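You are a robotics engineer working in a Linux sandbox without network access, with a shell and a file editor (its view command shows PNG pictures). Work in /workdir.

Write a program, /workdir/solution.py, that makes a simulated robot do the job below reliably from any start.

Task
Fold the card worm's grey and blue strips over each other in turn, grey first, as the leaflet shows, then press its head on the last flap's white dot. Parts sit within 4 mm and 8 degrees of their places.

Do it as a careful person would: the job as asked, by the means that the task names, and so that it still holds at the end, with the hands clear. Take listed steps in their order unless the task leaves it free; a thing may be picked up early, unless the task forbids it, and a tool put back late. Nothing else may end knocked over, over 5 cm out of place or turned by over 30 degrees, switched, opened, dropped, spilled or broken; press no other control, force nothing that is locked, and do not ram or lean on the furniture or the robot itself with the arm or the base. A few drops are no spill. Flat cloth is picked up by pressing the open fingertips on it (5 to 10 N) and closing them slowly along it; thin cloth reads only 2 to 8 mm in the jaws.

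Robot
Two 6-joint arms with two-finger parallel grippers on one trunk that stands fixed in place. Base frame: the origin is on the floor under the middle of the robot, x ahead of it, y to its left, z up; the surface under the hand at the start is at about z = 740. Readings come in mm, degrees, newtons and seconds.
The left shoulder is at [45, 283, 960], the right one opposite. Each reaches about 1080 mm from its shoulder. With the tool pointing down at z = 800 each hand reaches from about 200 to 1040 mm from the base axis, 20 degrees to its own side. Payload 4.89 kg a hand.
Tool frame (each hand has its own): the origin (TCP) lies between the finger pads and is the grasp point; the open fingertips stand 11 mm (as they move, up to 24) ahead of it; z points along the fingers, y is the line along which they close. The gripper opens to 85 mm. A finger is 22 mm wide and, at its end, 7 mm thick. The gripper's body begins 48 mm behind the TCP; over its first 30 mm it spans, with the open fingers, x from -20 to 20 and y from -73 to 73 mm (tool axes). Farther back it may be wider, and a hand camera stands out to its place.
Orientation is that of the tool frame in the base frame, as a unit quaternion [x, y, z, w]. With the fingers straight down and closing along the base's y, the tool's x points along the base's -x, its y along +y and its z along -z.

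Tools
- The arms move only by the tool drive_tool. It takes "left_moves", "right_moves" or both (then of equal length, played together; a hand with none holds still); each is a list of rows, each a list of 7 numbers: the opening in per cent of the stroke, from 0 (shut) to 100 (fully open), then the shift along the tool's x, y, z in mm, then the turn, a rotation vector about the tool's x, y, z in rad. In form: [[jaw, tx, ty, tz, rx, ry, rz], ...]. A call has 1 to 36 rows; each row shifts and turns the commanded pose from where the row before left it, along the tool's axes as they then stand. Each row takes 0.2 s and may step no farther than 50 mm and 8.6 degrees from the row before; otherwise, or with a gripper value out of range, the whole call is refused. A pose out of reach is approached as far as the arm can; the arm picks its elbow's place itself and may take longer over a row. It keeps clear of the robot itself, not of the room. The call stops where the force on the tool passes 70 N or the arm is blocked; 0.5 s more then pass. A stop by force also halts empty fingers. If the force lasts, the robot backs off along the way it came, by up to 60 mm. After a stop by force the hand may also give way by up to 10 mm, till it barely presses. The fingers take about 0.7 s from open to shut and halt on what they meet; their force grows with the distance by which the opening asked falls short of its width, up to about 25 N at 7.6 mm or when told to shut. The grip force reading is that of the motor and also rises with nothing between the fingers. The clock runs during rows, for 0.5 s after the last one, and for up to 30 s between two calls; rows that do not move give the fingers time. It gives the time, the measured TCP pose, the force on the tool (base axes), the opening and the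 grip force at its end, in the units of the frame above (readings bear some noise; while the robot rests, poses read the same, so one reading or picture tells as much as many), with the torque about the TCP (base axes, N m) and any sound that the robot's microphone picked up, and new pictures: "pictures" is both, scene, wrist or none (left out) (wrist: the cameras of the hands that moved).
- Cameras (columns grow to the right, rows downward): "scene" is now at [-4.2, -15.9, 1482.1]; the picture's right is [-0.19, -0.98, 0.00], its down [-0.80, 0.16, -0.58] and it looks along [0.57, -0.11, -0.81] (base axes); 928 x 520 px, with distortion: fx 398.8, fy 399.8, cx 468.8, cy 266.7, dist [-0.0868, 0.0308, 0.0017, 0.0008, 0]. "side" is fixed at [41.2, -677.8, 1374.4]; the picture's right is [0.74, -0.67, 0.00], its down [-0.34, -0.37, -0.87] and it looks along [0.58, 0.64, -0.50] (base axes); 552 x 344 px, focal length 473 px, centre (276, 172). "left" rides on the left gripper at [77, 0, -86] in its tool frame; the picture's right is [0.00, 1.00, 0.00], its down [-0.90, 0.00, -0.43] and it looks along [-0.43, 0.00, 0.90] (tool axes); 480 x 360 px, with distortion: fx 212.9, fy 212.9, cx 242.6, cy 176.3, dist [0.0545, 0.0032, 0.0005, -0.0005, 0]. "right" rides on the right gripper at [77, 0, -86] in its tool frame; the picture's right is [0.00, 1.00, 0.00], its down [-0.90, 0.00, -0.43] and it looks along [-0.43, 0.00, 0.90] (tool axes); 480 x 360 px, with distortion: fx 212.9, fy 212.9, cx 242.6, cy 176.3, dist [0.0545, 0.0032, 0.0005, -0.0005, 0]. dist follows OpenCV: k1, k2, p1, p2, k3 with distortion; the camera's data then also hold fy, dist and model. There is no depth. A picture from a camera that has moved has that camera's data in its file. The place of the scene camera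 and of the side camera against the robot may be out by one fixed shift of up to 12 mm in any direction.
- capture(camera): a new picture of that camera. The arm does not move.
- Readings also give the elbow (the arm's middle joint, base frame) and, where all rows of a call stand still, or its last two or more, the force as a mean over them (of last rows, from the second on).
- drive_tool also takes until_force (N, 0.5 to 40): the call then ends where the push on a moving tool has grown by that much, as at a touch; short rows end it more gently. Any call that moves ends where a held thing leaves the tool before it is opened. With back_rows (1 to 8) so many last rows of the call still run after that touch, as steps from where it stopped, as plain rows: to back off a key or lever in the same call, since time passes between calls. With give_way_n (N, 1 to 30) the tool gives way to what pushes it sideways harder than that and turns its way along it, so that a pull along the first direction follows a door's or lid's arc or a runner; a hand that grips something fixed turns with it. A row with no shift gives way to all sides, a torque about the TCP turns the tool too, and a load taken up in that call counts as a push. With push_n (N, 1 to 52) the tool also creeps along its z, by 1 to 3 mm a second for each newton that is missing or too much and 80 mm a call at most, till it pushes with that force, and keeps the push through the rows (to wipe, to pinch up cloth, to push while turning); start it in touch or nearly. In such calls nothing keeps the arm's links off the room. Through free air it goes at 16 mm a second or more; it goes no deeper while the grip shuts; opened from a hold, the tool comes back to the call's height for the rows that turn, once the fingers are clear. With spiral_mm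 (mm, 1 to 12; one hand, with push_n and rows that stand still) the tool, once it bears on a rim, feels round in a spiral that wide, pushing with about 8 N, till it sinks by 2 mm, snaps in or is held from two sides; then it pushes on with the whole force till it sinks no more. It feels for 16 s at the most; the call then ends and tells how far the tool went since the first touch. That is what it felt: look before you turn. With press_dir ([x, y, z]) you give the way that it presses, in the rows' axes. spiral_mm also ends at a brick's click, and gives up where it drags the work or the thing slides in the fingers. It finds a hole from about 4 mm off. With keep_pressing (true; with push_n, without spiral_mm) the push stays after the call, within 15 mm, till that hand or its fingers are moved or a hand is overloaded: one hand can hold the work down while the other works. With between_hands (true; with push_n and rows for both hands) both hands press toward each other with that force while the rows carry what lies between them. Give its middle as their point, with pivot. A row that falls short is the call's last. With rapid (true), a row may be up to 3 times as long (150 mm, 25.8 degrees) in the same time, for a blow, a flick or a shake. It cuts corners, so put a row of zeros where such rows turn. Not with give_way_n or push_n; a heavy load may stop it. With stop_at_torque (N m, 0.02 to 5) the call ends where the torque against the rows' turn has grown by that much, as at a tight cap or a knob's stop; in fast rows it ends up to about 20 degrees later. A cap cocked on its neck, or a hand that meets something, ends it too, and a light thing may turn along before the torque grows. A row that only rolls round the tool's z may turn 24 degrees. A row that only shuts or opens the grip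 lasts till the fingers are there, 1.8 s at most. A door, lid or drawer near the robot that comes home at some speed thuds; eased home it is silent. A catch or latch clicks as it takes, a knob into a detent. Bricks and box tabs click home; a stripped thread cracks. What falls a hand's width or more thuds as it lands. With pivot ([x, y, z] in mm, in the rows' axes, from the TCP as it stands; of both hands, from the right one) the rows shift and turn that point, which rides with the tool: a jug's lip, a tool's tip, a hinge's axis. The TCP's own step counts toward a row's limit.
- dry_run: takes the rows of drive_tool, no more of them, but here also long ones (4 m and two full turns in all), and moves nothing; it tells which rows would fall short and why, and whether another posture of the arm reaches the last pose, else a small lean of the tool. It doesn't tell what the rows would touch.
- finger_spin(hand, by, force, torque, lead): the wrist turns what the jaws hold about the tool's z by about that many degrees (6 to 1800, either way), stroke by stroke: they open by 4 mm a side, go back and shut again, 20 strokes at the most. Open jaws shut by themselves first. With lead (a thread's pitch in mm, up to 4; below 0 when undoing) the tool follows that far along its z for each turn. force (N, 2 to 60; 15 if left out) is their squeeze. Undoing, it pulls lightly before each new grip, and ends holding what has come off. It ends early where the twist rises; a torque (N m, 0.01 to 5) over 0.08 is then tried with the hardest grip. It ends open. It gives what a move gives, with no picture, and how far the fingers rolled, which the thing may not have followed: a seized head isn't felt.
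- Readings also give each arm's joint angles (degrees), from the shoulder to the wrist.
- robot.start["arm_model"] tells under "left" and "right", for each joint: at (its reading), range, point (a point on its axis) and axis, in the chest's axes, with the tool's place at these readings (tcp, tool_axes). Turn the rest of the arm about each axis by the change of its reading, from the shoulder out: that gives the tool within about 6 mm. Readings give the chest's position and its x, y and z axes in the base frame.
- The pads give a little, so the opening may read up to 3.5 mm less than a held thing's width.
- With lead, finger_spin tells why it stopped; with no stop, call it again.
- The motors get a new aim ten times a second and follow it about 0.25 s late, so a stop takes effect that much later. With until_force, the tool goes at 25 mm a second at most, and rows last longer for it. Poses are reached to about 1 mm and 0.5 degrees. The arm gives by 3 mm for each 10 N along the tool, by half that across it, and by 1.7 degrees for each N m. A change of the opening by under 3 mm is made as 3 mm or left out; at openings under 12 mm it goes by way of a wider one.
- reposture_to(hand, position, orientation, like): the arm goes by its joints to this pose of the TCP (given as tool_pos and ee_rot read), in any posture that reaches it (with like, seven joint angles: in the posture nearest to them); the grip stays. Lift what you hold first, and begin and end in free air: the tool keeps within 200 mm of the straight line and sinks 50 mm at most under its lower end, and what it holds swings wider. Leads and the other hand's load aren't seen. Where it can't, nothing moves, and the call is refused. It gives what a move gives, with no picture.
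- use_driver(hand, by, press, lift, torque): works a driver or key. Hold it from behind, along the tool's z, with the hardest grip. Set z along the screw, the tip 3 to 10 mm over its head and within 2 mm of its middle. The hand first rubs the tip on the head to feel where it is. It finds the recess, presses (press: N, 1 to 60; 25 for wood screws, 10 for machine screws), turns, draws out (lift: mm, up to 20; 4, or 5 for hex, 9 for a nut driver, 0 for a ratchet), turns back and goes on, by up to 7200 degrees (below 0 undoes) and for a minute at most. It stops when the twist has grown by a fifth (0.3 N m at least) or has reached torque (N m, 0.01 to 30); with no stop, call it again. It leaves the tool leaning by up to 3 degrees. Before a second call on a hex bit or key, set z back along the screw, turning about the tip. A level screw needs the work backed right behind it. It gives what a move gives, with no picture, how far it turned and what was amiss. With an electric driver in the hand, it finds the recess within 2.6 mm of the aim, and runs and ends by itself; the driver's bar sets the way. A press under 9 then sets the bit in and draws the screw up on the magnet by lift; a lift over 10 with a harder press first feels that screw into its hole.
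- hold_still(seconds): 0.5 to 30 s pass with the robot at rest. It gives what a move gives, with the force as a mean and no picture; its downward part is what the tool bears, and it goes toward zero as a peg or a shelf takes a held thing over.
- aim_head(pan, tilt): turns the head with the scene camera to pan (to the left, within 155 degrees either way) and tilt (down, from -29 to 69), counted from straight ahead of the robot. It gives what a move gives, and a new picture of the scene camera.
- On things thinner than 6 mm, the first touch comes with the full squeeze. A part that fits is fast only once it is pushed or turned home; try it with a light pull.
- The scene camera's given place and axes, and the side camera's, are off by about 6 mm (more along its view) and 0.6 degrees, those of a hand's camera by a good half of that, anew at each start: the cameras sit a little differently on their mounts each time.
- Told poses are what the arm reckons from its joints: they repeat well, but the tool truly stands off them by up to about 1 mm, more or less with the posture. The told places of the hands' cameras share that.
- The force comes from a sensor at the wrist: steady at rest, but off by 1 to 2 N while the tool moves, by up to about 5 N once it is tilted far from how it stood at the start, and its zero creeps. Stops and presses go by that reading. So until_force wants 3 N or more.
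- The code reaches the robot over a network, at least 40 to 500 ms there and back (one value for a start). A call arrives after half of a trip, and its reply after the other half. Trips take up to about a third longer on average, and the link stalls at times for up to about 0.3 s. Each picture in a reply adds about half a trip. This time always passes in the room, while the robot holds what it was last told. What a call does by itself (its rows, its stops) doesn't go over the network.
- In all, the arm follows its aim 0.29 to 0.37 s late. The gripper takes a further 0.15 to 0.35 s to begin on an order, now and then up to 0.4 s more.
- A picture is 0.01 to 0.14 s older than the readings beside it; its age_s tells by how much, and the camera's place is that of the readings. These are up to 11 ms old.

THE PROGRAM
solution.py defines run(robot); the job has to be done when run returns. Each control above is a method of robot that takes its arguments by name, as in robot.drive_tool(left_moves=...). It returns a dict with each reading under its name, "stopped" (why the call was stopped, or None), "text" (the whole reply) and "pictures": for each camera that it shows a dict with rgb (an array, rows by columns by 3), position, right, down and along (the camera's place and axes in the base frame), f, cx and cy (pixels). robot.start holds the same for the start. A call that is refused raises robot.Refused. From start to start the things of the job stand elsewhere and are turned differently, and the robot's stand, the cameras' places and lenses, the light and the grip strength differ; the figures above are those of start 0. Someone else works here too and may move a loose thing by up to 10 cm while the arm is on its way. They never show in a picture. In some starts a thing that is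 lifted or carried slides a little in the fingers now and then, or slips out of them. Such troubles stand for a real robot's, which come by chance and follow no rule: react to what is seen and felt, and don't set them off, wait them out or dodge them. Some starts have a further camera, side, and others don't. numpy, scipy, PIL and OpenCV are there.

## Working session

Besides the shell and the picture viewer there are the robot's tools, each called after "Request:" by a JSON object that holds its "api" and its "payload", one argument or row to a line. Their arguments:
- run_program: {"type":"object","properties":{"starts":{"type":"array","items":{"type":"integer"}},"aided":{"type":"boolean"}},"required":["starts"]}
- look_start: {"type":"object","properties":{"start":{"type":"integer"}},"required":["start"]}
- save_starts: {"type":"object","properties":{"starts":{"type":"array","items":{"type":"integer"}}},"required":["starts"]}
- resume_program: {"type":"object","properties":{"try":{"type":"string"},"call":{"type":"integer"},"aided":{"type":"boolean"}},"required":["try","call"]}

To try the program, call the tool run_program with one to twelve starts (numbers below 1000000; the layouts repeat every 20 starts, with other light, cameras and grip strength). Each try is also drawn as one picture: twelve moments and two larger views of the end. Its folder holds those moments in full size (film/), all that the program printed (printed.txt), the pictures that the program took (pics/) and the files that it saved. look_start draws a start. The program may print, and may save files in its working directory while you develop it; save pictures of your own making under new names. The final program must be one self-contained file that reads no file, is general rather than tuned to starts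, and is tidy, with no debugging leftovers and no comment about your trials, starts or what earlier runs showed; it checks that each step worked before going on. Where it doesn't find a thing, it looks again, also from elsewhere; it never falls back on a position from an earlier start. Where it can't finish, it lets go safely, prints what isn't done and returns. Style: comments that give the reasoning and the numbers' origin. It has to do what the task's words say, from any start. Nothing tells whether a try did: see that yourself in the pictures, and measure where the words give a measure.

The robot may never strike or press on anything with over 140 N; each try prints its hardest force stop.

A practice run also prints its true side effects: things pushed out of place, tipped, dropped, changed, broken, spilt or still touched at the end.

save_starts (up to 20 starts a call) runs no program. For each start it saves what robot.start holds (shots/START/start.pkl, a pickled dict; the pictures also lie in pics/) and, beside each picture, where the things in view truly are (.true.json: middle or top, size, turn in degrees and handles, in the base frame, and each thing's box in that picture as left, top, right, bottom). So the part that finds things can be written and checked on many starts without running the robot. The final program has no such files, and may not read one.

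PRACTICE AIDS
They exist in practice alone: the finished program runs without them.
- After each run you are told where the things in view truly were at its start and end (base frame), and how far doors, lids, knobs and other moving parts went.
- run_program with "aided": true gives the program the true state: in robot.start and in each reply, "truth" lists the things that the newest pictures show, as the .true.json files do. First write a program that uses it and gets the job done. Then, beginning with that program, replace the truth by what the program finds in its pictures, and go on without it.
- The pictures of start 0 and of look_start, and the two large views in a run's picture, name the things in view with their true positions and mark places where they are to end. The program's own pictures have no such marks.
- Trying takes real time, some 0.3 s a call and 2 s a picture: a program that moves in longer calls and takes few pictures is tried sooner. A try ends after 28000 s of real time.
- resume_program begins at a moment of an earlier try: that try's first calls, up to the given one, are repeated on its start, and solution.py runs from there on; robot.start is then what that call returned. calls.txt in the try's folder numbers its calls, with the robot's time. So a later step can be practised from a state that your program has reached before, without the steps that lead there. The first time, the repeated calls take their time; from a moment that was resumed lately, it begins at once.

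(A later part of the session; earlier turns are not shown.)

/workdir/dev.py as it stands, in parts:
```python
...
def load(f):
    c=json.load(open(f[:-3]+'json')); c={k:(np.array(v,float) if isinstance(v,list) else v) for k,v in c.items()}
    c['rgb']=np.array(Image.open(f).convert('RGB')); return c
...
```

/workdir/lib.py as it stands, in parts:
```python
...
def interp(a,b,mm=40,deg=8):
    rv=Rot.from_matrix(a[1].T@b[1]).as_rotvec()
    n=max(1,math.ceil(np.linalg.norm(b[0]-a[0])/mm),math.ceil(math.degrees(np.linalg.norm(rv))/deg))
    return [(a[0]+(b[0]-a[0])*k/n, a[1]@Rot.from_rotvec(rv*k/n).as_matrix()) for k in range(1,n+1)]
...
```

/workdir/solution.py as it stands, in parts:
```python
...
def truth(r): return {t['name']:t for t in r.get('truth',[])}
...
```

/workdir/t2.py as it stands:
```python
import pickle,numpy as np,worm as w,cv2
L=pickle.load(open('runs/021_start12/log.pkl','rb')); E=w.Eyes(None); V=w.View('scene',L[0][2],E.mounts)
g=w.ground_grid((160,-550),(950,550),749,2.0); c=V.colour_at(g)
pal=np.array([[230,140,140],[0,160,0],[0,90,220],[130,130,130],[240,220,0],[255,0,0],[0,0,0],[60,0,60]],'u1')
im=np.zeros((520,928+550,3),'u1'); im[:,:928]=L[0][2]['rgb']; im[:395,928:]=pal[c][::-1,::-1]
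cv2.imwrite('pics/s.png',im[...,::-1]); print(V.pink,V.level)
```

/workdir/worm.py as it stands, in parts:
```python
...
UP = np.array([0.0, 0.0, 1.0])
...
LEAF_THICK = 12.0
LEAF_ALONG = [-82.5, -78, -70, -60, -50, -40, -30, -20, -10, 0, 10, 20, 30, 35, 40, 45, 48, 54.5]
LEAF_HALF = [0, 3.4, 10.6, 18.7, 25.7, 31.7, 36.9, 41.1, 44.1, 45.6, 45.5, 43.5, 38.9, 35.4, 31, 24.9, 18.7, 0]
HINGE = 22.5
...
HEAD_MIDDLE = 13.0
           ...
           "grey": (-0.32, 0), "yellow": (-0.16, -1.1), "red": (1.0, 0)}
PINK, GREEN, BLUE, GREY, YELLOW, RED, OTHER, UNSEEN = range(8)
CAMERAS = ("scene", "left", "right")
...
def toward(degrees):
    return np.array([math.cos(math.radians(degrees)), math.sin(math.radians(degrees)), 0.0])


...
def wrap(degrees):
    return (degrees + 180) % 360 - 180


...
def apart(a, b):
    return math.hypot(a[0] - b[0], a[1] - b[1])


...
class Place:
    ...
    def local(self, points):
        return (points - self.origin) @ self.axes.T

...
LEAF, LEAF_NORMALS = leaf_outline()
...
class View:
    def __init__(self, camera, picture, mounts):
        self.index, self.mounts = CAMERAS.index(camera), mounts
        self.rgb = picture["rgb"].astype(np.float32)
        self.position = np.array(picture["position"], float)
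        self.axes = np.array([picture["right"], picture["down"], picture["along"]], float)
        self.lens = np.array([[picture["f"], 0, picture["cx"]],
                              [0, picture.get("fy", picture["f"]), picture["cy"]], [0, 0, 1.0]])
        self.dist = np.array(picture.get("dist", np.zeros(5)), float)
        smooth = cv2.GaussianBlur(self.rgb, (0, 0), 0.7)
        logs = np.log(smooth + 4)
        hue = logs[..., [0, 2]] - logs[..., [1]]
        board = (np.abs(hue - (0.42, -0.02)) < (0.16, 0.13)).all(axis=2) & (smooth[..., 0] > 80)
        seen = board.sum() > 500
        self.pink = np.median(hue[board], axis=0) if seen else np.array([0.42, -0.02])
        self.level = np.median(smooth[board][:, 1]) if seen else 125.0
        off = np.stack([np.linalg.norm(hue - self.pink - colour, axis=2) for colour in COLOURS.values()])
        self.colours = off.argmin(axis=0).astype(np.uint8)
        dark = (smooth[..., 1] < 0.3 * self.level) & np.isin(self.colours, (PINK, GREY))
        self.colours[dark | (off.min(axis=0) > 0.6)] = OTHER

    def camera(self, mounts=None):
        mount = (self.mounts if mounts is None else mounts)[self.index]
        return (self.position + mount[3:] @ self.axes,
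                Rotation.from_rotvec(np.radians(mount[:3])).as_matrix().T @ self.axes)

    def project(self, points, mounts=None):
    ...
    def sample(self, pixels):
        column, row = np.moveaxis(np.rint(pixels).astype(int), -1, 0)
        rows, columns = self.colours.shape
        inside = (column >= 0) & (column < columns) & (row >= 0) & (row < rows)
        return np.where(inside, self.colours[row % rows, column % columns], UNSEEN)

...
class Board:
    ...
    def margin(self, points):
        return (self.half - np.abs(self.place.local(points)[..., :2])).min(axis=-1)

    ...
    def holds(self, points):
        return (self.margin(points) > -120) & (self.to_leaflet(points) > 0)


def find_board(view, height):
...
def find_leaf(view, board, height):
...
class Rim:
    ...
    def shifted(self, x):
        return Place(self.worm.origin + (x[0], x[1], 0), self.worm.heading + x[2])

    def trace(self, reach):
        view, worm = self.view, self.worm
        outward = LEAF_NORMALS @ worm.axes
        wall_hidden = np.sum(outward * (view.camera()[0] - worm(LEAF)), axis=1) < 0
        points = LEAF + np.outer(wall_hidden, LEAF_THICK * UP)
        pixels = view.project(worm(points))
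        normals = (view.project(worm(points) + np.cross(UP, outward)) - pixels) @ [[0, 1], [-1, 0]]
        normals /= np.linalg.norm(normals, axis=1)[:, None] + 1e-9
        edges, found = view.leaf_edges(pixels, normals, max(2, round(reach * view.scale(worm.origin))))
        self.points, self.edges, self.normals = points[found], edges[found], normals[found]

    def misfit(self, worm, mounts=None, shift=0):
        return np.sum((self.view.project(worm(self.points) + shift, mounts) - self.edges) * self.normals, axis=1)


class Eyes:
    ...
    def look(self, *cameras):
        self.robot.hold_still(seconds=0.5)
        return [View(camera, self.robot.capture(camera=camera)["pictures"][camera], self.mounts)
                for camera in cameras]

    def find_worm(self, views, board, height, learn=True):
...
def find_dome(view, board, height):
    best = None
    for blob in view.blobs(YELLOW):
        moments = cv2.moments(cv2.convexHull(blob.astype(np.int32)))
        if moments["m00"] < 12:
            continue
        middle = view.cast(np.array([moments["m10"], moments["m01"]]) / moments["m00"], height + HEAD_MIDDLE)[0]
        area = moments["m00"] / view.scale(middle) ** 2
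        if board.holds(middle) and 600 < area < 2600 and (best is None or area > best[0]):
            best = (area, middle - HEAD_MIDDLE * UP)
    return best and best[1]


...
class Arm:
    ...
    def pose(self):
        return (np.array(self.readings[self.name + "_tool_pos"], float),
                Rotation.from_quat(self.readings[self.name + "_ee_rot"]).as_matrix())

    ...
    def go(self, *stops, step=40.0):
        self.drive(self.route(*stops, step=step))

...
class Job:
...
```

View /workdir/pics/s.png

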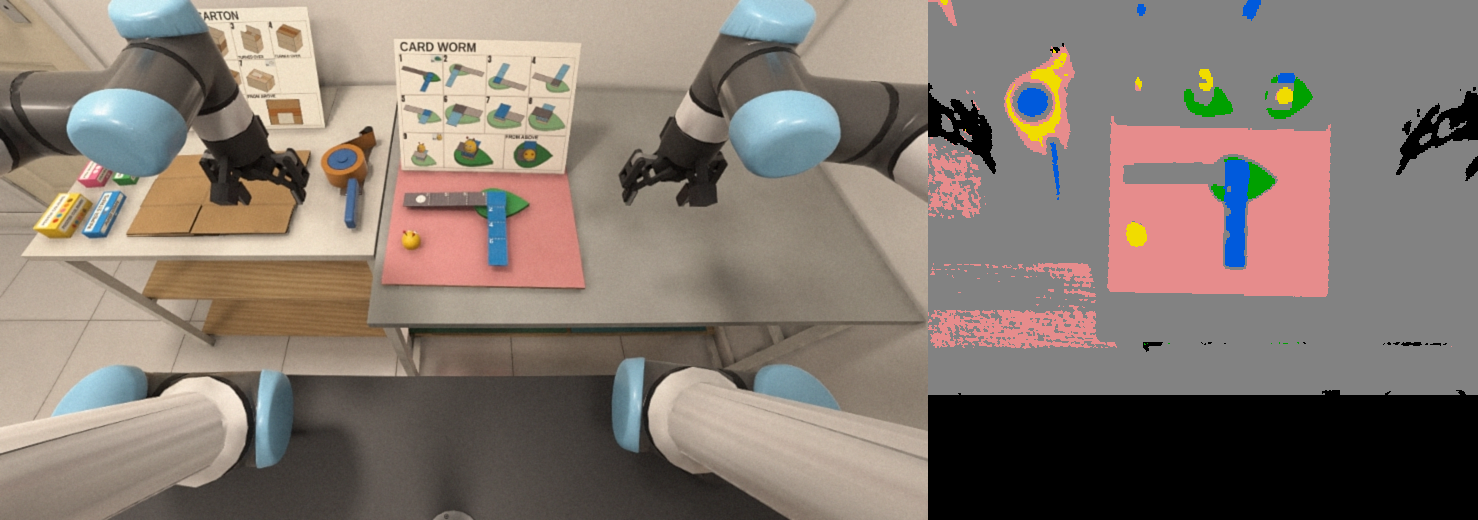

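```bash
cd /workdir && python - <<'E'
s=open('worm.py').read()
s=s.replace('''PINK, GREEN, BLUE''','''COLOUR_SPREAD = np.array([0.25, 0.6, 0.55, 0.3, 0.4, 0.6])
PINK, GREEN, BLUE''')
s=s.replace("self.colours[dark | (off.min(axis=0) > 0.6)] = OTHER","self.colours[dark | (off.min(axis=0) > COLOUR_SPREAD[self.colours])] = OTHER")
s=s.replace('''        if board.holds(middle) and 600 < area < 2600 and (best is None or area > best[0]):
            best = (area, middle - HEAD_MIDDLE * UP)''','''        merit = area / 100 + min(board.margin(middle), 0)
        if board.holds(middle) and 600 < area < 2600 and (best is None or merit > best[0]):
            best = (merit, middle - HEAD_MIDDLE * UP)''')
open('worm.py','w').write(s)
E
python t2.py; python t1.py | grep -v "fit\|single" | tail -38
cat > dbg.py <<'E'


# ---------------- debug wrapper
import pickle
_LOG = []
class _Spy:
    def __init__(s, robot):
        s._r = robot; s.start = robot.start; s.Refused = robot.Refused; s.truth = {}; s.t = 0; s.n = 0; s.take(robot.start)
    def take(s, r):
        s.t = r.get('t', s.t)
        for t in r.get('truth') or []:
            o = s.truth.get(t['name'])
            if o and t['name'] in ('concertina leaflet', 'concertina project board') and (apart(o['centre'], t['centre']) > 2.5): print('   !moved', t['name'], o['centre'], t['centre'])
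            s.truth[t['name']] = t
        return r
    def __getattr__(s, name):
        def call(**k):
            s.n += 1; r = s.take(getattr(s._r, name)(**k))
            if name == 'capture' and SAVE: _LOG.append((s.n, k['camera'], r['pictures'][k['camera']], dict(s.truth), _JOB[0].done if _JOB else None))
            for l in r['text'].split('\n'):
                if 'sound' in l or 'heard' in l or 'short' in l: print('   !', s.n, l[:170])
            return r
        return call
_SPY = []; _JOB = []
_FL = ['first grey', 'first blue', 'second grey', 'second blue', 'third grey', 'third blue', 'last grey']
def _true(kind):
    t = _SPY[0].truth.get('card worm' if kind == 'worm' else 'worm head')
    if not t: return None
    if kind == 'worm': return Place(np.array(t['centre']) + 14 * toward(t['yaw'] + 180), t['yaw'] + 180), t
    return Place(t['centre'], t['yaw'] - 90), t
def _flaps(): return ' '.join('%.0f' % abs(_SPY[0].truth.get('card worm %s flap' % n, {}).get('now', 999)) for n in _FL)
def note(*words):
    if words[0] in QUIET: return
    out = []
    for w in words:
        if isinstance(w, Place):
            T = _true('worm' if words[0] in ('worm', 'nudged') else 'head')
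            out.append('(%.0f %.0f %.0f)' % (*w.origin[:2], w.heading) + (' err %.1f %.1f %.1f' % (*(w.origin - T[0].origin)[:2], wrap(w.heading - T[0].heading)) if T else ''))
        else: out.append(str(w).replace(', ', ',').replace("'", ''))
    if words[0] == 'angle': out.append('| ' + _flaps())
    print('%d %.0fs' % (_SPY[0].n, _SPY[0].t), *out)
_init = Job.__init__
def _spy_init(self, robot): _init(self, robot); _JOB.append(self)
Job.__init__ = _spy_init
_run = run
def _verdict():
    spy = _SPY[0]; spy.capture(camera='scene'); W, H = _true('worm'), _true('head')
    if W and H: print('END', _flaps(), 'head', np.round(W[0].local(H[0].origin)[:2], 1), 'z', H[1]['foot_top_z'], 'yaw', wrap(H[0].heading - W[0].heading - 90), 'tilt', H[1]['tilt'], 't', spy.t)
def run(robot):
    _SPY.append(_Spy(robot))
    try: (MAIN or _run)(_SPY[0]); _verdict()
    finally:
        if SAVE: pickle.dump(_LOG, open('log.pkl', 'wb'))
SAVE = True; QUIET = (); MAIN = None
E
cat > mk.sh <<'E'
#!/bin/bash
cat worm.py dbg.py "$@" > solution.py
E
./mk.sh
```

```text
[ 0.4313755  -0.07353973] 136.95691
0 [338. 446.] 0.0 front err 20 worm (array([15., -8.]), 0) head [12. -7.] 0.38
1 [337. 447.] -2.7 front err 18 worm (array([14., -4.]), -3) head [ 8. -2.] 0.36
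2 [332. 444.] 2.2 front err -8 worm (array([-11., -10.]), 4) head [-15.  -7.] 0.38
3 [329. 435.] -0.4 front err 7 worm (array([3., 0.]), 1) head [ 4. -0.] 0.39
4 [335. 444.] -2.6 front err 10 worm (array([  5., -13.]), 3) head [  3. -11.] 0.37
5 [331. 442.] 0.5 front err 8 worm (array([ 5., -3.]), -3) head [ 3. -5.] 0.36
6 [343. 452.] 3.2 front err 25 worm (array([18., 17.]), -1) head [15. 14.] 0.38
7 [342. 452.] -4.7 front err 16 worm (array([ 9., -4.]), 0) head [6. 3.] 0.35
8 [332. 442.] 0.0 front err -1 worm (array([ -3., -15.]), 1) head [ -6. -12.] 0.39
9 [341. 449.] 4.7 front err 23 worm (array([14., -7.]), 1) head [ 9. -4.] 0.38
10 [336. 447.] -2.1 front err -15 worm (array([-19.,  -8.]), -3) head [-23.  -4.] 0.42
11 [338. 447.] -2.1 front err 19 worm (array([13., 11.]), 5) head [10. 11.] 0.45
12 [332. 441.] -1.4 front err 3 worm (array([-0., 27.]), 1) head [-2. 27.] 0.39
13 [337. 445.] -1.3 front err 9 worm (array([ 4., -3.]), 3) head [-1. -1.] 0.37
14 [340. 449.] -1.9 front err 31 worm (array([23.,  2.]), 2) head [18.  4.] 0.42
15 [331. 439.] 3.2 front err -4 worm (array([-7.,  1.]), -2) head [-7.  2.] 0.42
16 [341. 448.] -2.7 front err 17 worm (array([  9., -13.]), 4) head [ 5. -7.] 0.42
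17 [334. 440.] 2.3 front err 10 worm (array([7., 2.]), -2) head [4. 3.] 0.45
18 [328. 438.] -1.1 front err -7 worm (array([-9., -7.]), 0) head [-7. -8.] 0.4
19 [330. 439.] -0.9 front err 8 worm (array([ 4., 13.]), 1) head [ 4. 13.] 0.41
0 [-0.1  0.7] 0.3 1.45 [[-0.7, -0.1, -0.0, -1.5, 3.3, 0.5], [-0.1, -0.0, -0.1, -0.1, -0.2, -5.8]]
   front 2 dome [-2.7 -0.7]
   head [(-1.0, -0.1, -0.2), (-0.6, 0.8, -1.0), (0.7, 0.4, 0.6), (0.6, -0.4, -0.1), (-0.8, 1.2, 0.6)]
1 [-0.   0.3] -0.3 1.28 [[-0.5, -0.1, -0.4, -0.6, 2.9, -1.5], [-0.2, 0.1, 0.1, 2.4, 1.5, 0.2]]
   front 4 dome [-3.8 -0.6]
   head [(0.5, 0.1, 0.1), (0.3, -0.0, 0.2), (0.2, 0.0, -0.6), (0.3, 0.2, 0.3), (0.0, -0.8, -0.4)]
5 [-0.1  0.1] -0.2 1.38 [[-0.2, -0.4, 0.4, -0.8, 3.3, -2.4], [0.1, 0.1, -0.0, 1.4, -0.6, 3.2]]
   front 2 dome [-3.   0.8]
   head [(-0.6, -0.2, 0.2), (-0.3, 0.2, 0.0), (-0.1, -0.4, 0.4), (-0.4, -0.3, 0.6), (-0.2, 0.3, 0.3)]
6 [-0.3 -0.7] -0.2 1.54 [[-0.7, 0.8, -0.3, 5.1, 5.1, 3.6], [-0.0, 0.0, 0.1, 1.1, -1.0, 4.0]]
   front 5 dome [-2.4 -1.3]
   head [(-0.6, -0.8, -0.8), (0.2, -0.2, -0.1), (0.7, -0.2, -0.6), (-0.1, -1.0, 0.6), (-0.4, -0.3, -1.5)]
8 [ 0.2 -0.2] -0.1 1.53 [[0.2, -0.6, 0.0, -3.9, 0.8, -0.2], [-0.1, 0.1, -0.0, 1.5, 0.8, 5.7]]
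   front 3 dome [-3.9  1. ]
   head [(0.1, 0.6, 1.0), (0.8, 0.3, 0.5), (0.4, -0.3, 1.3), (0.0, -0.3, 0.0), (0.9, -0.3, -0.0)]
12 [ 0.1 -0. ] 0.5 1.34 [[0.2, 1.3, -0.4, 5.0, 0.8, -4.4], [-0.1, -0.1, 0.1, 0.7, 0.2, -3.4]]
   front 4 dome [-5.1  1.5]
   head [(-0.0, -0.6, 0.1), (-0.5, -0.6, 0.4), (-0.7, 0.1, 0.6), (-0.4, 0.2, 0.6), (0.6, -0.6, 0.3)]
```

Request:
{"api": "run_program", "payload": {
  "starts": [0,5],
  "aided": true
}}

```text
start 0: the program ran to its end; ended at 640 s after 331 calls; force stops 0; side effects: none; picture: runs/022_start0/film.png
truly, at the start (base frame, mm): card worm middle [552.0, -39.0, 762.0], turned -100.0 degrees; worm head middle [450.0, -123.0, 772.0], turned -58.0 degrees; card worm last grey flap middle [587.0, 162.0, 766.0], turned to -0.0 degrees (shut -180.0, open 0.0); card worm third grey flap middle [578.0, 108.0, 769.0], turned to -0.0 degrees (shut 180.0, open 0.0); blue tape gun middle [664.0, 327.0, 769.0], turned 5.0 degrees; card worm second grey flap middle [570.0, 64.0, 771.0], turned to -0.7 degrees (shut -180.0, open 0.0); card worm first grey flap middle [562.0, 20.0, 773.0], turned to -2.2 degrees (shut 180.0, open 0.0); concertina leaflet middle [744.0, -40.0, 882.0], turned -91.0 degrees; card worm first blue flap middle [510.0, -17.0, 773.0], turned to -0.6 degrees (shut 180.0, open 0.0); card worm second blue flap middle [466.0, -9.0, 773.0], turned to -0.0 degrees (shut -180.0, open 0.0); card worm third blue flap middle [409.0, 1.0, 772.0], turned to -0.0 degrees (shut 180.0, open 0.0); concertina project board middle [585.0, -38.0, 744.0], turned -91.0 degrees
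truly, at the end (base frame, mm): card worm middle [488.0, -9.0, 762.0], turned -46.0 degrees; worm head middle [476.0, 3.0, 810.0], turned -46.0 degrees; brown carton right bottom flap middle [550.0, 535.0, 745.0], turned to -0.0 degrees (shut 90.0, open 0.0); brown carton back bottom flap middle [546.0, 570.0, 752.0], turned to 0.0 degrees (shut 90.0, open 0.0); brown carton right wall middle [640.0, 535.0, 745.0], turned to 2.0 degrees (shut 90.0, open 0.0); blue tape gun middle [664.0, 327.0, 769.0], turned 5.0 degrees; brown carton back wall middle [640.0, 570.0, 752.0], turned to 178.0 degrees (shut 90.0, open 0.0)
truly, parts that move: card worm last grey flap turns from -180 (shut) to 0 (open) degrees: -0 at the start, -181.6 to 0.1 on the way, -181.4 at the end; card worm third grey flap turns from 180 (shut) to 0 (open) degrees: -0 at the start, -2 to 181.4 on the way, 180.8 at the end; card worm second grey flap turns from -180 (shut) to 0 (open) degrees: -0.7 at the start, -181 to 1.7 on the way, -180.7 at the end; card worm first grey flap turns from 180 (shut) to 0 (open) degrees: -2.2 at the start, -2.9 to 184 on the way, 180.7 at the end; card worm first blue flap turns from 180 (shut) to 0 (open) degrees: -0.6 at the start, -0.9 to 181 on the way, 180.7 at the end; card worm second blue flap turns from -180 (shut) to 0 (open) degrees: -0 at the start, -181.8 to 0.8 on the way, -181.3 at the end; card worm third blue flap turns from 180 (shut) to 0 (open) degrees: -0 at the start, -0 to 180.9 on the way, 180.7 at the end; brown carton right bottom flap turns from 90 (shut) to 0 (open) degrees: -0 at the start, -0 to -0 on the way, -0 at the end
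212) err 0.9 1.4 -0.3
59 102s fit [(r,82),(s,64),(r,83),(s,53)] 3.6 0.18
63 112s hold -1.3
72 134s raised
78 146s hold -1.3
82 155s crease -0.4
91 166s fit [(s,58),(l,68),(r,67)] 9.7 0.45
91 166s worm (476 3 133) err -0.8 1.8 -1.4
91 166s angle 184.0 0.76 else 0.36 | 184 1 2 0 0 0 0
95 177s hold -1.6
104 199s raised
110 211s hold -1.1
114 220s crease 0.5
123 231s fit [(s,57),(l,72),(r,71)] 3.7 0.35
123 231s worm (477 3 135) err -0.6 0.7 0.7
123 231s angle 189.0 0.74 else 0.51 | 184 180 2 1 0 0 0
127 241s hold -1.7
136 265s raised
142 278s hold -1.9
146 285s crease 6.9
155 297s fit [(s,44),(l,42),(r,61)] 4.9 0.4
155 297s worm (476 3 134) err -0.3 1.6 -0.3
155 297s angle 173.0 1.0 else 0.57 | 179 178 171 1 2 0 0
159 307s hold -2.4
168 329s raised
174 342s hold -1.8
178 350s crease 0.2
187 362s fit [(s,55),(l,67),(r,68)] 5.9 0.23
187 362s worm (476 2 134) err -0.8 0.9 0.5
187 362s angle 167.0 0.97 else 0.43 | 179 178 177 166 1 0 0
191 372s hold -2.0
200 395s raised
206 407s hold -1.3
210 416s crease -0.7
219 427s fit [(s,53),(l,72),(r,54)] 4.0 0.47
219 427s worm (478 3 134) err -0.6 1.9 -0.2
219 427s angle 183.0 0.93 else 0.6 | 179 178 178 177 174 0 0
223 438s hold -2.2
232 461s raised
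238 474s hold -1.0
242 482s crease -0.7
251 494s fit [(s,62),(l,80),(r,58)] 2.5 0.32
251 494s worm (478 3 134) err -1.3 1.7 -0.2
251 494s angle 168.0 1.0 else 0.7 | 179 178 178 177 176 169 0
255 504s hold -2.9
264 526s raised
270 540s hold -1.7
274 548s crease -0.6
283 559s fit [(s,62),(l,72),(r,78)] 2.8 0.48
283 559s worm (478 2 134) err -0.7 0.8 -0.0
283 559s angle 162.0 1.0 else 0.64 | 179 178 178 177 177 176 164
296 580s fit [(r,77),(s,89),(r,95),(s,74)] 1.7 0.32
299 588s head [np.float64(7.4),np.float64(1.2)] 22.4
299 588s head (477 -188 -148) err 0.9 0.3 -0.1
302 595s head width 40.8
304 596s head [np.float64(0.9),np.float64(7.0)] 21.8
304 596s held (477 -188 212) err 0.6 -0.1 0.2
309 602s head [np.float64(1.2),np.float64(7.3)] 21.8
309 602s slide [-0.6  0.4  0. ] -0.5 40.8
309 602s fit [(r,78),(s,92)] 0.9 0.3
309 602s worm (478 2 134) err -0.7 1.1 -0.3
311 608s touch 0.0 [1.0,1.1,0.8]
312 612s pressed [-0.22,-0.05,6.02]
317 616s fit [(r,75),(s,69)] 1.0 0.51
317 616s nudged (478 2 133) err -0.1 1.0 -1.3 [-0.3 -0.7  0. ]
319 620s touch 0.1 [0.2,0.4,0.2]
320 623s pressed [-1.09,-0.5,5.94]
325 627s fit [(r,70),(s,72)] 1.0 0.49
325 627s nudged (473 8 133) err -0.5 1.8 -1.3 [ 7.6 -0.9  0. ]
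END 181 181 181 181 181 181 181 head [3.  0.3] z [787.0, 834.0] yaw 0.0 tilt 1 t 639.4

start 5: the program ran to its end; ended at 701 s after 341 calls; force stops 0; side effects: none; picture: runs/022_start5/film.png
truly, at the start (base frame, mm): card worm middle [452.0, -153.0, 762.0], turned 98.0 degrees; worm head middle [463.0, 8.0, 772.0], turned 151.0 degrees; blue tape gun middle [664.0, 227.0, 769.0], turned 5.0 degrees; card worm last grey flap middle [480.0, -355.0, 766.0], turned to -0.0 degrees (shut -180.0, open 0.0); card worm third grey flap middle [473.0, -301.0, 769.0], turned to -0.0 degrees (shut 180.0, open 0.0); card worm second grey flap middle [467.0, -256.0, 771.0], turned to -0.7 degrees (shut -180.0, open 0.0); concertina leaflet middle [765.0, -102.0, 882.0], turned -90.0 degrees; card worm first grey flap middle [460.0, -212.0, 773.0], turned to -2.2 degrees (shut 180.0, open 0.0); card worm third blue flap middle [600.0, -147.0, 772.0], turned to -0.0 degrees (shut 180.0, open 0.0); card worm second blue flap middle [543.0, -155.0, 773.0], turned to -0.0 degrees (shut -180.0, open 0.0); card worm first blue flap middle [499.0, -161.0, 773.0], turned to -0.6 degrees (shut 180.0, open 0.0); concertina project board middle [606.0, -102.0, 744.0], turned -90.0 degrees; brown carton right bottom flap middle [550.0, 435.0, 745.0], turned to -0.0 degrees (shut 90.0, open 0.0); brown carton right wall middle [640.0, 435.0, 745.0], turned to 2.0 degrees (shut 90.0, open 0.0)
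truly, at the end (base frame, mm): card worm middle [511.0, -10.0, 762.0], turned -44.0 degrees; worm head middle [499.0, 0.0, 810.0], turned -45.0 degrees; brown carton back bottom flap middle [546.0, 470.0, 752.0], turned to 0.0 degrees (shut 90.0, open 0.0); brown carton right bottom flap middle [550.0, 435.0, 745.0], turned to -0.0 degrees (shut 90.0, open 0.0); brown carton right wall middle [640.0, 435.0, 745.0], turned to 2.0 degrees (shut 90.0, open 0.0); brown carton back wall middle [640.0, 470.0, 752.0], turned to 178.0 degrees (shut 90.0, open 0.0); brown carton front bottom flap middle [546.0, 640.0, 742.0], turned to 0.0 degrees (shut 90.0, open 0.0); brown carton left bottom flap middle [550.0, 675.0, 749.0], turned to 0.0 degrees (shut 90.0, open 0.0); blue tape gun middle [664.0, 227.0, 769.0], turned 5.0 degrees; brown carton back top flap middle [734.0, 470.0, 752.0], turned to 0.0 degrees (shut 90.0, open 0.0)
truly, parts that move: card worm last grey flap turns from -180 (shut) to 0 (open) degrees: -0 at the start, -181.6 to 0.2 on the way, -181.4 at the end; card worm third grey flap turns from 180 (shut) to 0 (open) degrees: -0 at the start, -1.1 to 181.4 on the way, 180.8 at the end; card worm second grey flap turns from -180 (shut) to 0 (open) degrees: -0.7 at the start, -181 to 2 on the way, -180.7 at the end; card worm first grey flap turns from 180 (shut) to 0 (open) degrees: -2.2 at the start, -2.2 to 184 on the way, 180.7 at the end; card worm third blue flap turns from 180 (shut) to 0 (open) degrees: -0 at the start, -0.2 to 180.9 on the way, 180.7 at the end; card worm second blue flap turns from -180 (shut) to 0 (open) degrees: -0 at the start, -181.8 to 0.8 on the way, -181.3 at the end; card worm first blue flap turns from 180 (shut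) to 0 (open) degrees: -0.6 at the start, -0.6 to 181 on the way, 180.7 at the end; brown carton right bottom flap turns from 90 (shut) to 0 (open) degrees: -0 at the start, -0 to -0 on the way, -0 at the end
),np.float64(5.5)] 22.3
55 106s head (607 70 62) err -0.3 0.2 0.1
58 114s head width 40.4
60 116s head [np.float64(8.6),np.float64(1.8)] 22.0
60 116s held (607 69 61) err 0.4 0.5 -1.3
77 147s fit [(r,82),(s,65),(r,83),(s,47)] 4.8 0.16
81 158s hold -1.2
90 181s raised
96 193s hold -1.0
100 202s crease 0.4
109 214s fit [(s,55),(l,69),(r,61)] 16.9 0.58
109 214s worm (497 2 133) err -0.5 1.0 -2.5
109 214s angle 186.0 0.8 else 0.35 | 184 1 2 0 1 0 0
113 225s hold -2.1
122 248s raised
128 261s hold -1.6
132 270s crease 0.4
141 282s fit [(s,61),(l,70),(r,70)] 7.1 0.38
141 282s worm (498 1 135) err -1.2 0.5 0.2
141 282s angle 185.0 0.76 else 0.48 | 184 179 2 1 1 0 0
145 293s hold -1.8
154 317s raised
160 330s hold -1.8
164 338s crease 0.3
173 350s fit [(s,46),(l,42),(r,57)] 4.8 0.45
173 350s worm (498 1 134) err -0.5 0.8 -1.0
173 350s angle 173.0 1.0 else 0.67 | 179 179 171 1 1 0 0
177 361s hold -2.4
186 384s raised
192 398s hold -1.7
196 406s crease -0.1
205 418s fit [(s,51),(l,67),(r,66)] 14.2 0.27
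205 418s worm (499 0 135) err -0.6 0.4 0.1
205 418s angle 166.0 0.96 else 0.38 | 179 178 177 166 1 0 0
209 429s hold -1.7
218 454s raised
224 467s hold -1.0
228 475s crease -0.9
237 488s fit [(s,50),(l,73),(r,49)] 4.3 0.45
237 488s worm (500 1 135) err -0.7 0.9 -0.3
237 488s angle 185.0 0.96 else 0.62 | 179 178 178 177 174 0 0
241 498s hold -2.2
250 521s raised
256 535s hold -1.5
260 543s crease -0.7
269 555s fit [(s,65),(l,79),(r,59)] 5.4 0.33
269 555s worm (500 1 135) err -0.7 1.4 -1.2
269 555s angle 169.0 0.99 else 0.69 | 179 178 178 177 176 169 0
273 566s hold -2.8
282 589s raised
288 602s hold -1.8
292 611s crease 0.1
301 623s fit [(s,65),(l,70),(r,69)] 4.5 0.5
301 623s worm (501 1 134) err -0.1 0.9 -2.3
301 623s angle 162.0 1.0 else 0.7 | 179 178 178 177 177 176 164
314 646s fit [(r,76),(s,91),(r,91),(s,74)] 3.6 0.34
317 653s head [np.float64(2.0),np.float64(5.5)] 22.0
317 653s head (499 -192 61) err 0.6 -0.1 -0.5
320 663s head width 40.4
322 664s head [np.float64(6.6),np.float64(1.4)] 21.9
322 664s held (496 -193 62) err -1.8 -1.4 -0.3
327 673s head [np.float64(6.7),np.float64(1.2)] 21.8
327 673s slide [0.8 0.2 0. ] -0.1 40.4
327 673s fit [(r,77),(s,85)] 0.8 0.22
327 673s worm (501 1 136) err -0.1 1.0 -0.4
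329 680s touch 0.2 [0.9,-0.4,0.7]
330 683s pressed [-0.46,-1.31,5.75]
335 687s fit [(r,66),(s,76)] 0.8 0.28
335 687s nudged (495 7 136) err -0.5 1.1 -0.3 [ 7.9 -0.7  0. ]
END 181 181 181 181 181 181 181 head [1.6 1.1] z [787.0, 834.0] yaw -1.0 tilt 1 t 700.5
```

```bash
cd /workdir
cat > t3.py <<'E'
import pickle,sys,numpy as np,worm as w,cv2
L=pickle.load(open(sys.argv[1]+'/log.pkl','rb')); want=[int(x) for x in sys.argv[2:]]
E=w.Eyes(None); B=w.find_board(w.View('scene',L[0][2],E.mounts),749); ims=[]
for n,cam,pic,T,done in L:
    if n in want:
        V=w.View(cam,pic,E.mounts); p=w.find_leaf(V,B,749); s=2 if cam!='scene' else 5
        im=cv2.resize(pic['rgb'],None,fx=s,fy=s,interpolation=cv2.INTER_CUBIC); R=w.Rim(V,p)
        for z in (0,12):
            for q in V.project(R.worm(w.LEAF+z*w.UP)): cv2.circle(im,tuple(np.rint((q+.5)*s-.5).astype(int).tolist()),1,(255,255,255) if z else (0,0,0),-1)
        for q,e in zip(R.edges,R.misfit(R.worm)): cv2.circle(im,tuple(np.rint((q+.5)*s-.5).astype(int).tolist()),2,(255,255,0) if abs(e)<.7 else (255,0,0),-1)
        c=np.clip(((V.project(R.worm.origin))*s).astype(int),(300,220),(im.shape[1]-300,im.shape[0]-220)); ims.append(im[c[1]-220:c[1]+220,c[0]-300:c[0]+300])
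while len(ims)%3: ims.append(ims[0]*0)
cv2.imwrite('pics/s.png',np.vstack([np.hstack(ims[i:i+3]) for i in range(0,len(ims),3)])[...,::-1])
E
python t3.py runs/022_start5 107 108 109 299 300 301 326 327 334
```

```text
(no output)
```

View /workdir/pics/s.png

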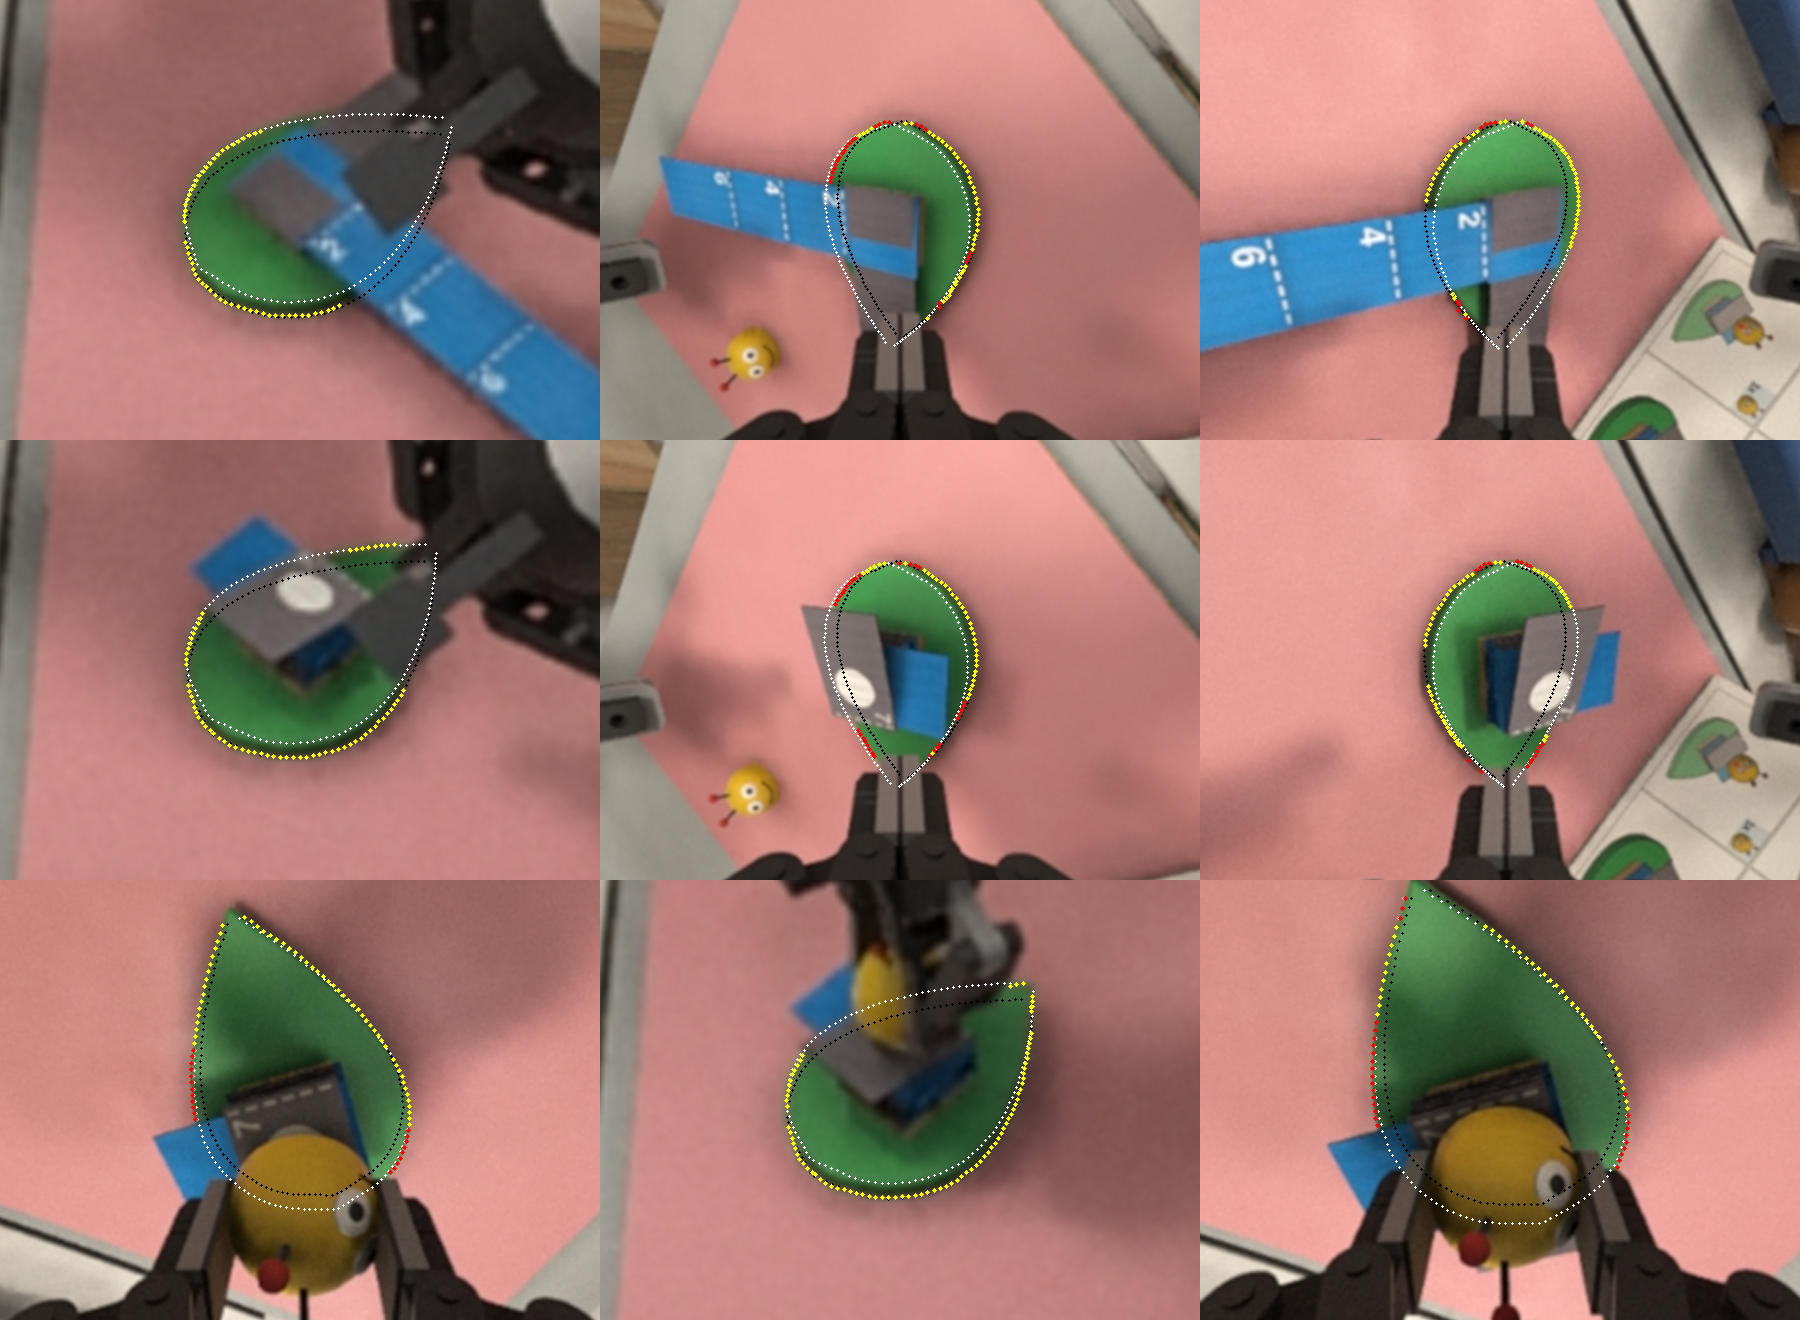

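```bash
cd /workdir && cat > m5.py <<'E'
import pickle,numpy as np,worm as w,math
from scipy.optimize import least_squares
from scipy.sparse import lil_matrix
looks=[]; runs=[]
for st in (0,5):
    L=pickle.load(open(f'runs/022_start{st}/log.pkl','rb')); E=w.Eyes(None); B=w.find_board(w.View('scene',L[0][2],E.mounts),749); runs.append(E)
    groups={}
    for n,cam,pic,T,done in L:
        if cam=='scene' or 'card worm' not in T or n>L[-1][0]-22: continue
        t=T['card worm']; groups.setdefault((tuple(t['centre']),t['yaw'],done,n//25),[]).append((cam,pic,T))
    for g in groups.values():
        rims=[]
        for cam,pic,T in g:
            V=w.View(cam,pic,E.mounts); p=w.find_leaf(V,B,749)
            if p:
                R=w.Rim(V,p)
                if len(R.points)>35: rims.append(R)
        if rims: looks.append((len(runs)-1,rims,g[-1][2]))
for st in (0,1,5,6,8,12):
    L=pickle.load(open(f'runs/021_start{st}/log.pkl','rb')); E=w.Eyes(None); B=w.find_board(w.View('scene',L[0][2],E.mounts),749); runs.append(E)
    Vs=[w.View('right',l[2],E.mounts) for l in L if l[0]=='worm']
    looks.append((len(runs)-1,[w.Rim(V,w.find_leaf(V,B,749)) for V in Vs],{t['name']:t for l in L for t in l[3]}))
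print(len(looks),sum(len(l[1]) for l in looks))
pickle.dump((looks,runs),open('m5.pkl','wb'))
E
python m5.py; cat > m6.py <<'E'
import pickle,numpy as np,worm as w,math
from scipy.optimize import least_squares
looks,runs=pickle.load(open('m5.pkl','rb'))
NL,NR=len(looks),len(runs); K=20; kn=np.linspace(0,59.5,K)
for r,rims,T in looks:
    for R in rims:
        R.idx=np.array([np.argmin(np.linalg.norm(w.LEAF[:,:2]-p[:2],axis=1)) for p in R.points]); R.base=R.points.copy()
def res(x):
    off=np.interp(np.minimum(np.arange(120),119-np.arange(120)),kn,x[:K]); out=[]; M=x[K+2:K+2+18*NR].reshape(NR,3,6); P=x[K+2+18*NR:].reshape(NL,3)
    for (r,rims,T),p in zip(looks,P):
        W=rims[0].shifted(p)
        for R in rims:
            R.points=R.base+off[R.idx,None]*w.LEAF_NORMALS[R.idx]; R.points[:,2]=np.where(R.base[:,2]>0,12+x[K],x[K+1])
            out.append(R.misfit(W,M[r])/.7)
        t=T['card worm']; out.append([w.wrap(W.heading-t['yaw']-180)/.4])
        for n,q in (('first grey',(22.5,0,0)),('first blue',(0,22.5,0))):
            out.append((W(q)[:2]-T['card worm %s flap'%n]['pivot'][:2])/.7)
    out+= [(M/[.35,.35,.35,2.5,2.5,4.5]).ravel(),x[:K+2]/2]
    return np.concatenate(out)
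s=least_squares(res,np.zeros(K+2+18*NR+3*NL),loss='soft_l1',max_nfev=8); x=s.x
print(np.round(x[:K+2],2),s.fun.std()*.7)
off=np.interp(np.minimum(np.arange(120),119-np.arange(120)),kn,x[:K]); N=(w.LEAF+off[:,None]*w.LEAF_NORMALS)[:60]
print(np.round(N[[0,1,-4,-3,-2,-1],:2],1).tolist())
print([(u,round(float(np.interp(u,N[:,0],-N[:,1])),1)) for u in (-78,-70,-60,-50,-40,-30,-20,-10,0,10,20,30,35,40,45,48,51,53)])
P=x[K+2+18*NR:].reshape(NL,3); print('centre',np.round(np.mean([rims[0].shifted(p).local(np.array(T['card worm']['centre'])) for (r,rims,T),p in zip(looks,P)],0),2))
print(np.round(x[K+2:K+2+36].reshape(6,6),2))
E
time python m6.py
```

```text
30 70
[ 0.15 -0.    0.22  0.13  0.08  0.13  0.16  0.14  0.03 -0.04 -0.01  0.05
 -0.02  0.06 -0.09 -0.19 -0.06  0.34  1.71 -0.4  -0.5   2.36] 0.48938629351526597
[[-78.3, -3.4], [-76.1, -5.2], [52.7, -9.9], [53.4, -7.1], [53.7, -4.2], [54.0, -1.3]]
[(-78, 3.7), (-70, 10.6), (-60, 18.8), (-50, 25.7), (-40, 31.8), (-30, 37.0), (-20, 41.1), (-10, 44.0), (0, 45.5), (10, 45.4), (20, 43.3), (30, 38.7), (35, 35.1), (40, 30.6), (45, 24.5), (48, 19.1), (51, 13.1), (53, 8.7)]
centre [-1.476e+01 -1.000e-02  1.300e+01]
[[-0.   -0.   -0.    0.    0.    0.  ]
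 [ 0.14 -0.57 -0.37  0.44 -0.07 -5.79]
 [-0.7   0.4   0.32 -1.73 -2.44 -6.23]
 [-0.   -0.   -0.    0.   -0.    0.  ]
 [-0.56 -0.12 -0.38  0.51  0.36 -3.77]
 [ 0.36  0.09  0.02  1.72  0.22  4.19]]
real	0m7.710s
user	0m9.009s
sys	0m0.112s
```

```bash
cd /workdir && python - <<'E'
s=open('worm.py').read()
s=s.replace("LEAF_ALONG = [-82.5, -78, -70, -60, -50, -40, -30, -20, -10, 0, 10, 20, 30, 35, 40, 45, 48, 54.5]","LEAF_ALONG = [-82.5, -70, -60, -50, -40, -30, -20, -10, 0, 10, 20, 30, 35, 40, 45, 48, 51, 53, 54.2]")
s=s.replace("LEAF_HALF = [0, 3.4, 10.6, 18.7, 25.7, 31.7, 36.9, 41.1, 44.1, 45.6, 45.5, 43.5, 38.9, 35.4, 31, 24.9, 18.7, 0]","LEAF_HALF = [0, 10.6, 18.8, 25.7, 31.8, 37, 41.1, 44, 45.5, 45.4, 43.3, 38.7, 35.1, 30.6, 24.5, 19.1, 13.1, 8.2, 0]\nLEAF_RIM = (2.3, 11.5)")
s=s.replace("points = LEAF + np.outer(wall_hidden, LEAF_THICK * UP)","points = LEAF + np.outer(np.take(LEAF_RIM, wall_hidden), UP)")
open('worm.py','w').write(s)
s=open('dbg.py').read().replace("14 * toward","14.7 * toward"); open('dbg.py','w').write(s)
E
cat > m7.py <<'E'
import pickle,numpy as np,worm as w,cv2
for st in (0,1,5,6,8,12):
    L=pickle.load(open(f'runs/021_start{st}/log.pkl','rb')); E=w.Eyes(None)
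    Vs=[w.View(l[1],l[2],E.mounts) for l in L]; B=w.find_board(Vs[0],749); W=E.find_worm(Vs[1:5],B,749); out=[]
    for V in Vs[1:10]:
        if V.index==0: continue
        A,Bv=np.meshgrid(np.arange(160,200,.25),np.arange(-16,16,.25)); P=W(np.stack([A,Bv,A*0+17.5],-1)); px=V.project(P).astype('f4')
        if (V.sample(px)>=w.OTHER).mean()>.02: continue
        g=cv2.remap(V.rgb,px[...,0],px[...,1],cv2.INTER_LINEAR)[...,2]; m=(g>(np.percentile(g,15)+np.percentile(g,90))/2).astype('u1'); m=cv2.morphologyEx(m,cv2.MORPH_OPEN,np.ones((25,25)))>0
        e=W.local(V.camera()[0]); out.append((round(A[m].mean(),1),round(Bv[m].mean(),1),round(2*np.sqrt(m.sum()/16/np.pi),1),round((180-e[0])/(e[2]-17),2)))
    print(st,np.array(out).tolist())
E
python m7.py
cat > g1.py <<'E'
def MAIN(robot):
    job = Job(robot); arm = job.right; arm.jaw = 0
    def show(tag):
        robot.capture(camera='scene'); t = robot.truth; print(tag, t['card worm']['centre'], t['card worm']['tilt'], t['worm head']['centre'], _flaps())
    def force(n=2):
        r = robot.hold_still(seconds=n); arm.readings.update(r); return r['right_mean force']
    top = arm.aim[0].copy(); print('zero', force(0.5), arm.pose()[0])
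    arm.go(top - 3 * UP, step=1)
    for F, T in TRIALS:
        while force(0.5)[2] < F - 1: arm.go(arm.aim[0] - 0.5 * UP)
        print('press', F, T, force(T), np.round(arm.aim[0] - top, 1), arm.pose()[0])
        arm.go(top + 12 * UP, step=2); show('   up')
        arm.go(top - 3 * UP, step=2)
TRIALS = [(3, .5), (4, .5), (5, .5), (6, .5), (7, .5), (8, .5), (10, .5), (12, .5), (14, .5), (16, .5)]
E
./mk.sh g1.py; sed -n 305,315p runs/022_start0/calls.txt
```

```text
0 [[180.7, -0.0, 22.0, 1.25]]
1 [[182.6, -0.2, 22.3, 1.25]]
5 [[181.3, 1.1, 22.5, 1.28]]
6 [[180.9, -1.7, 21.4, 1.25]]
8 [[181.0, 0.9, 22.1, 1.27], [180.2, -0.1, 22.5, 0.52], [179.9, -0.8, 22.9, 0.16], [179.3, -1.0, 23.1, -0.13]]
12 [[182.5, -0.1, 22.3, 1.25], [181.2, -2.4, 22.8, 0.24], [180.3, -3.5, 23.1, -0.19], [179.7, -2.4, 23.1, -0.42]]
305 598.1 s drive_tool
306 601.0 s drive_tool
307 602.2 s hold_still
308 602.4 s capture
309 602.7 s capture
310 605.0 s drive_tool
311 608.3 s drive_tool
312 611.5 s drive_tool
313 612.8 s drive_tool
314 614.2 s drive_tool
315 615.5 s hold_still
```

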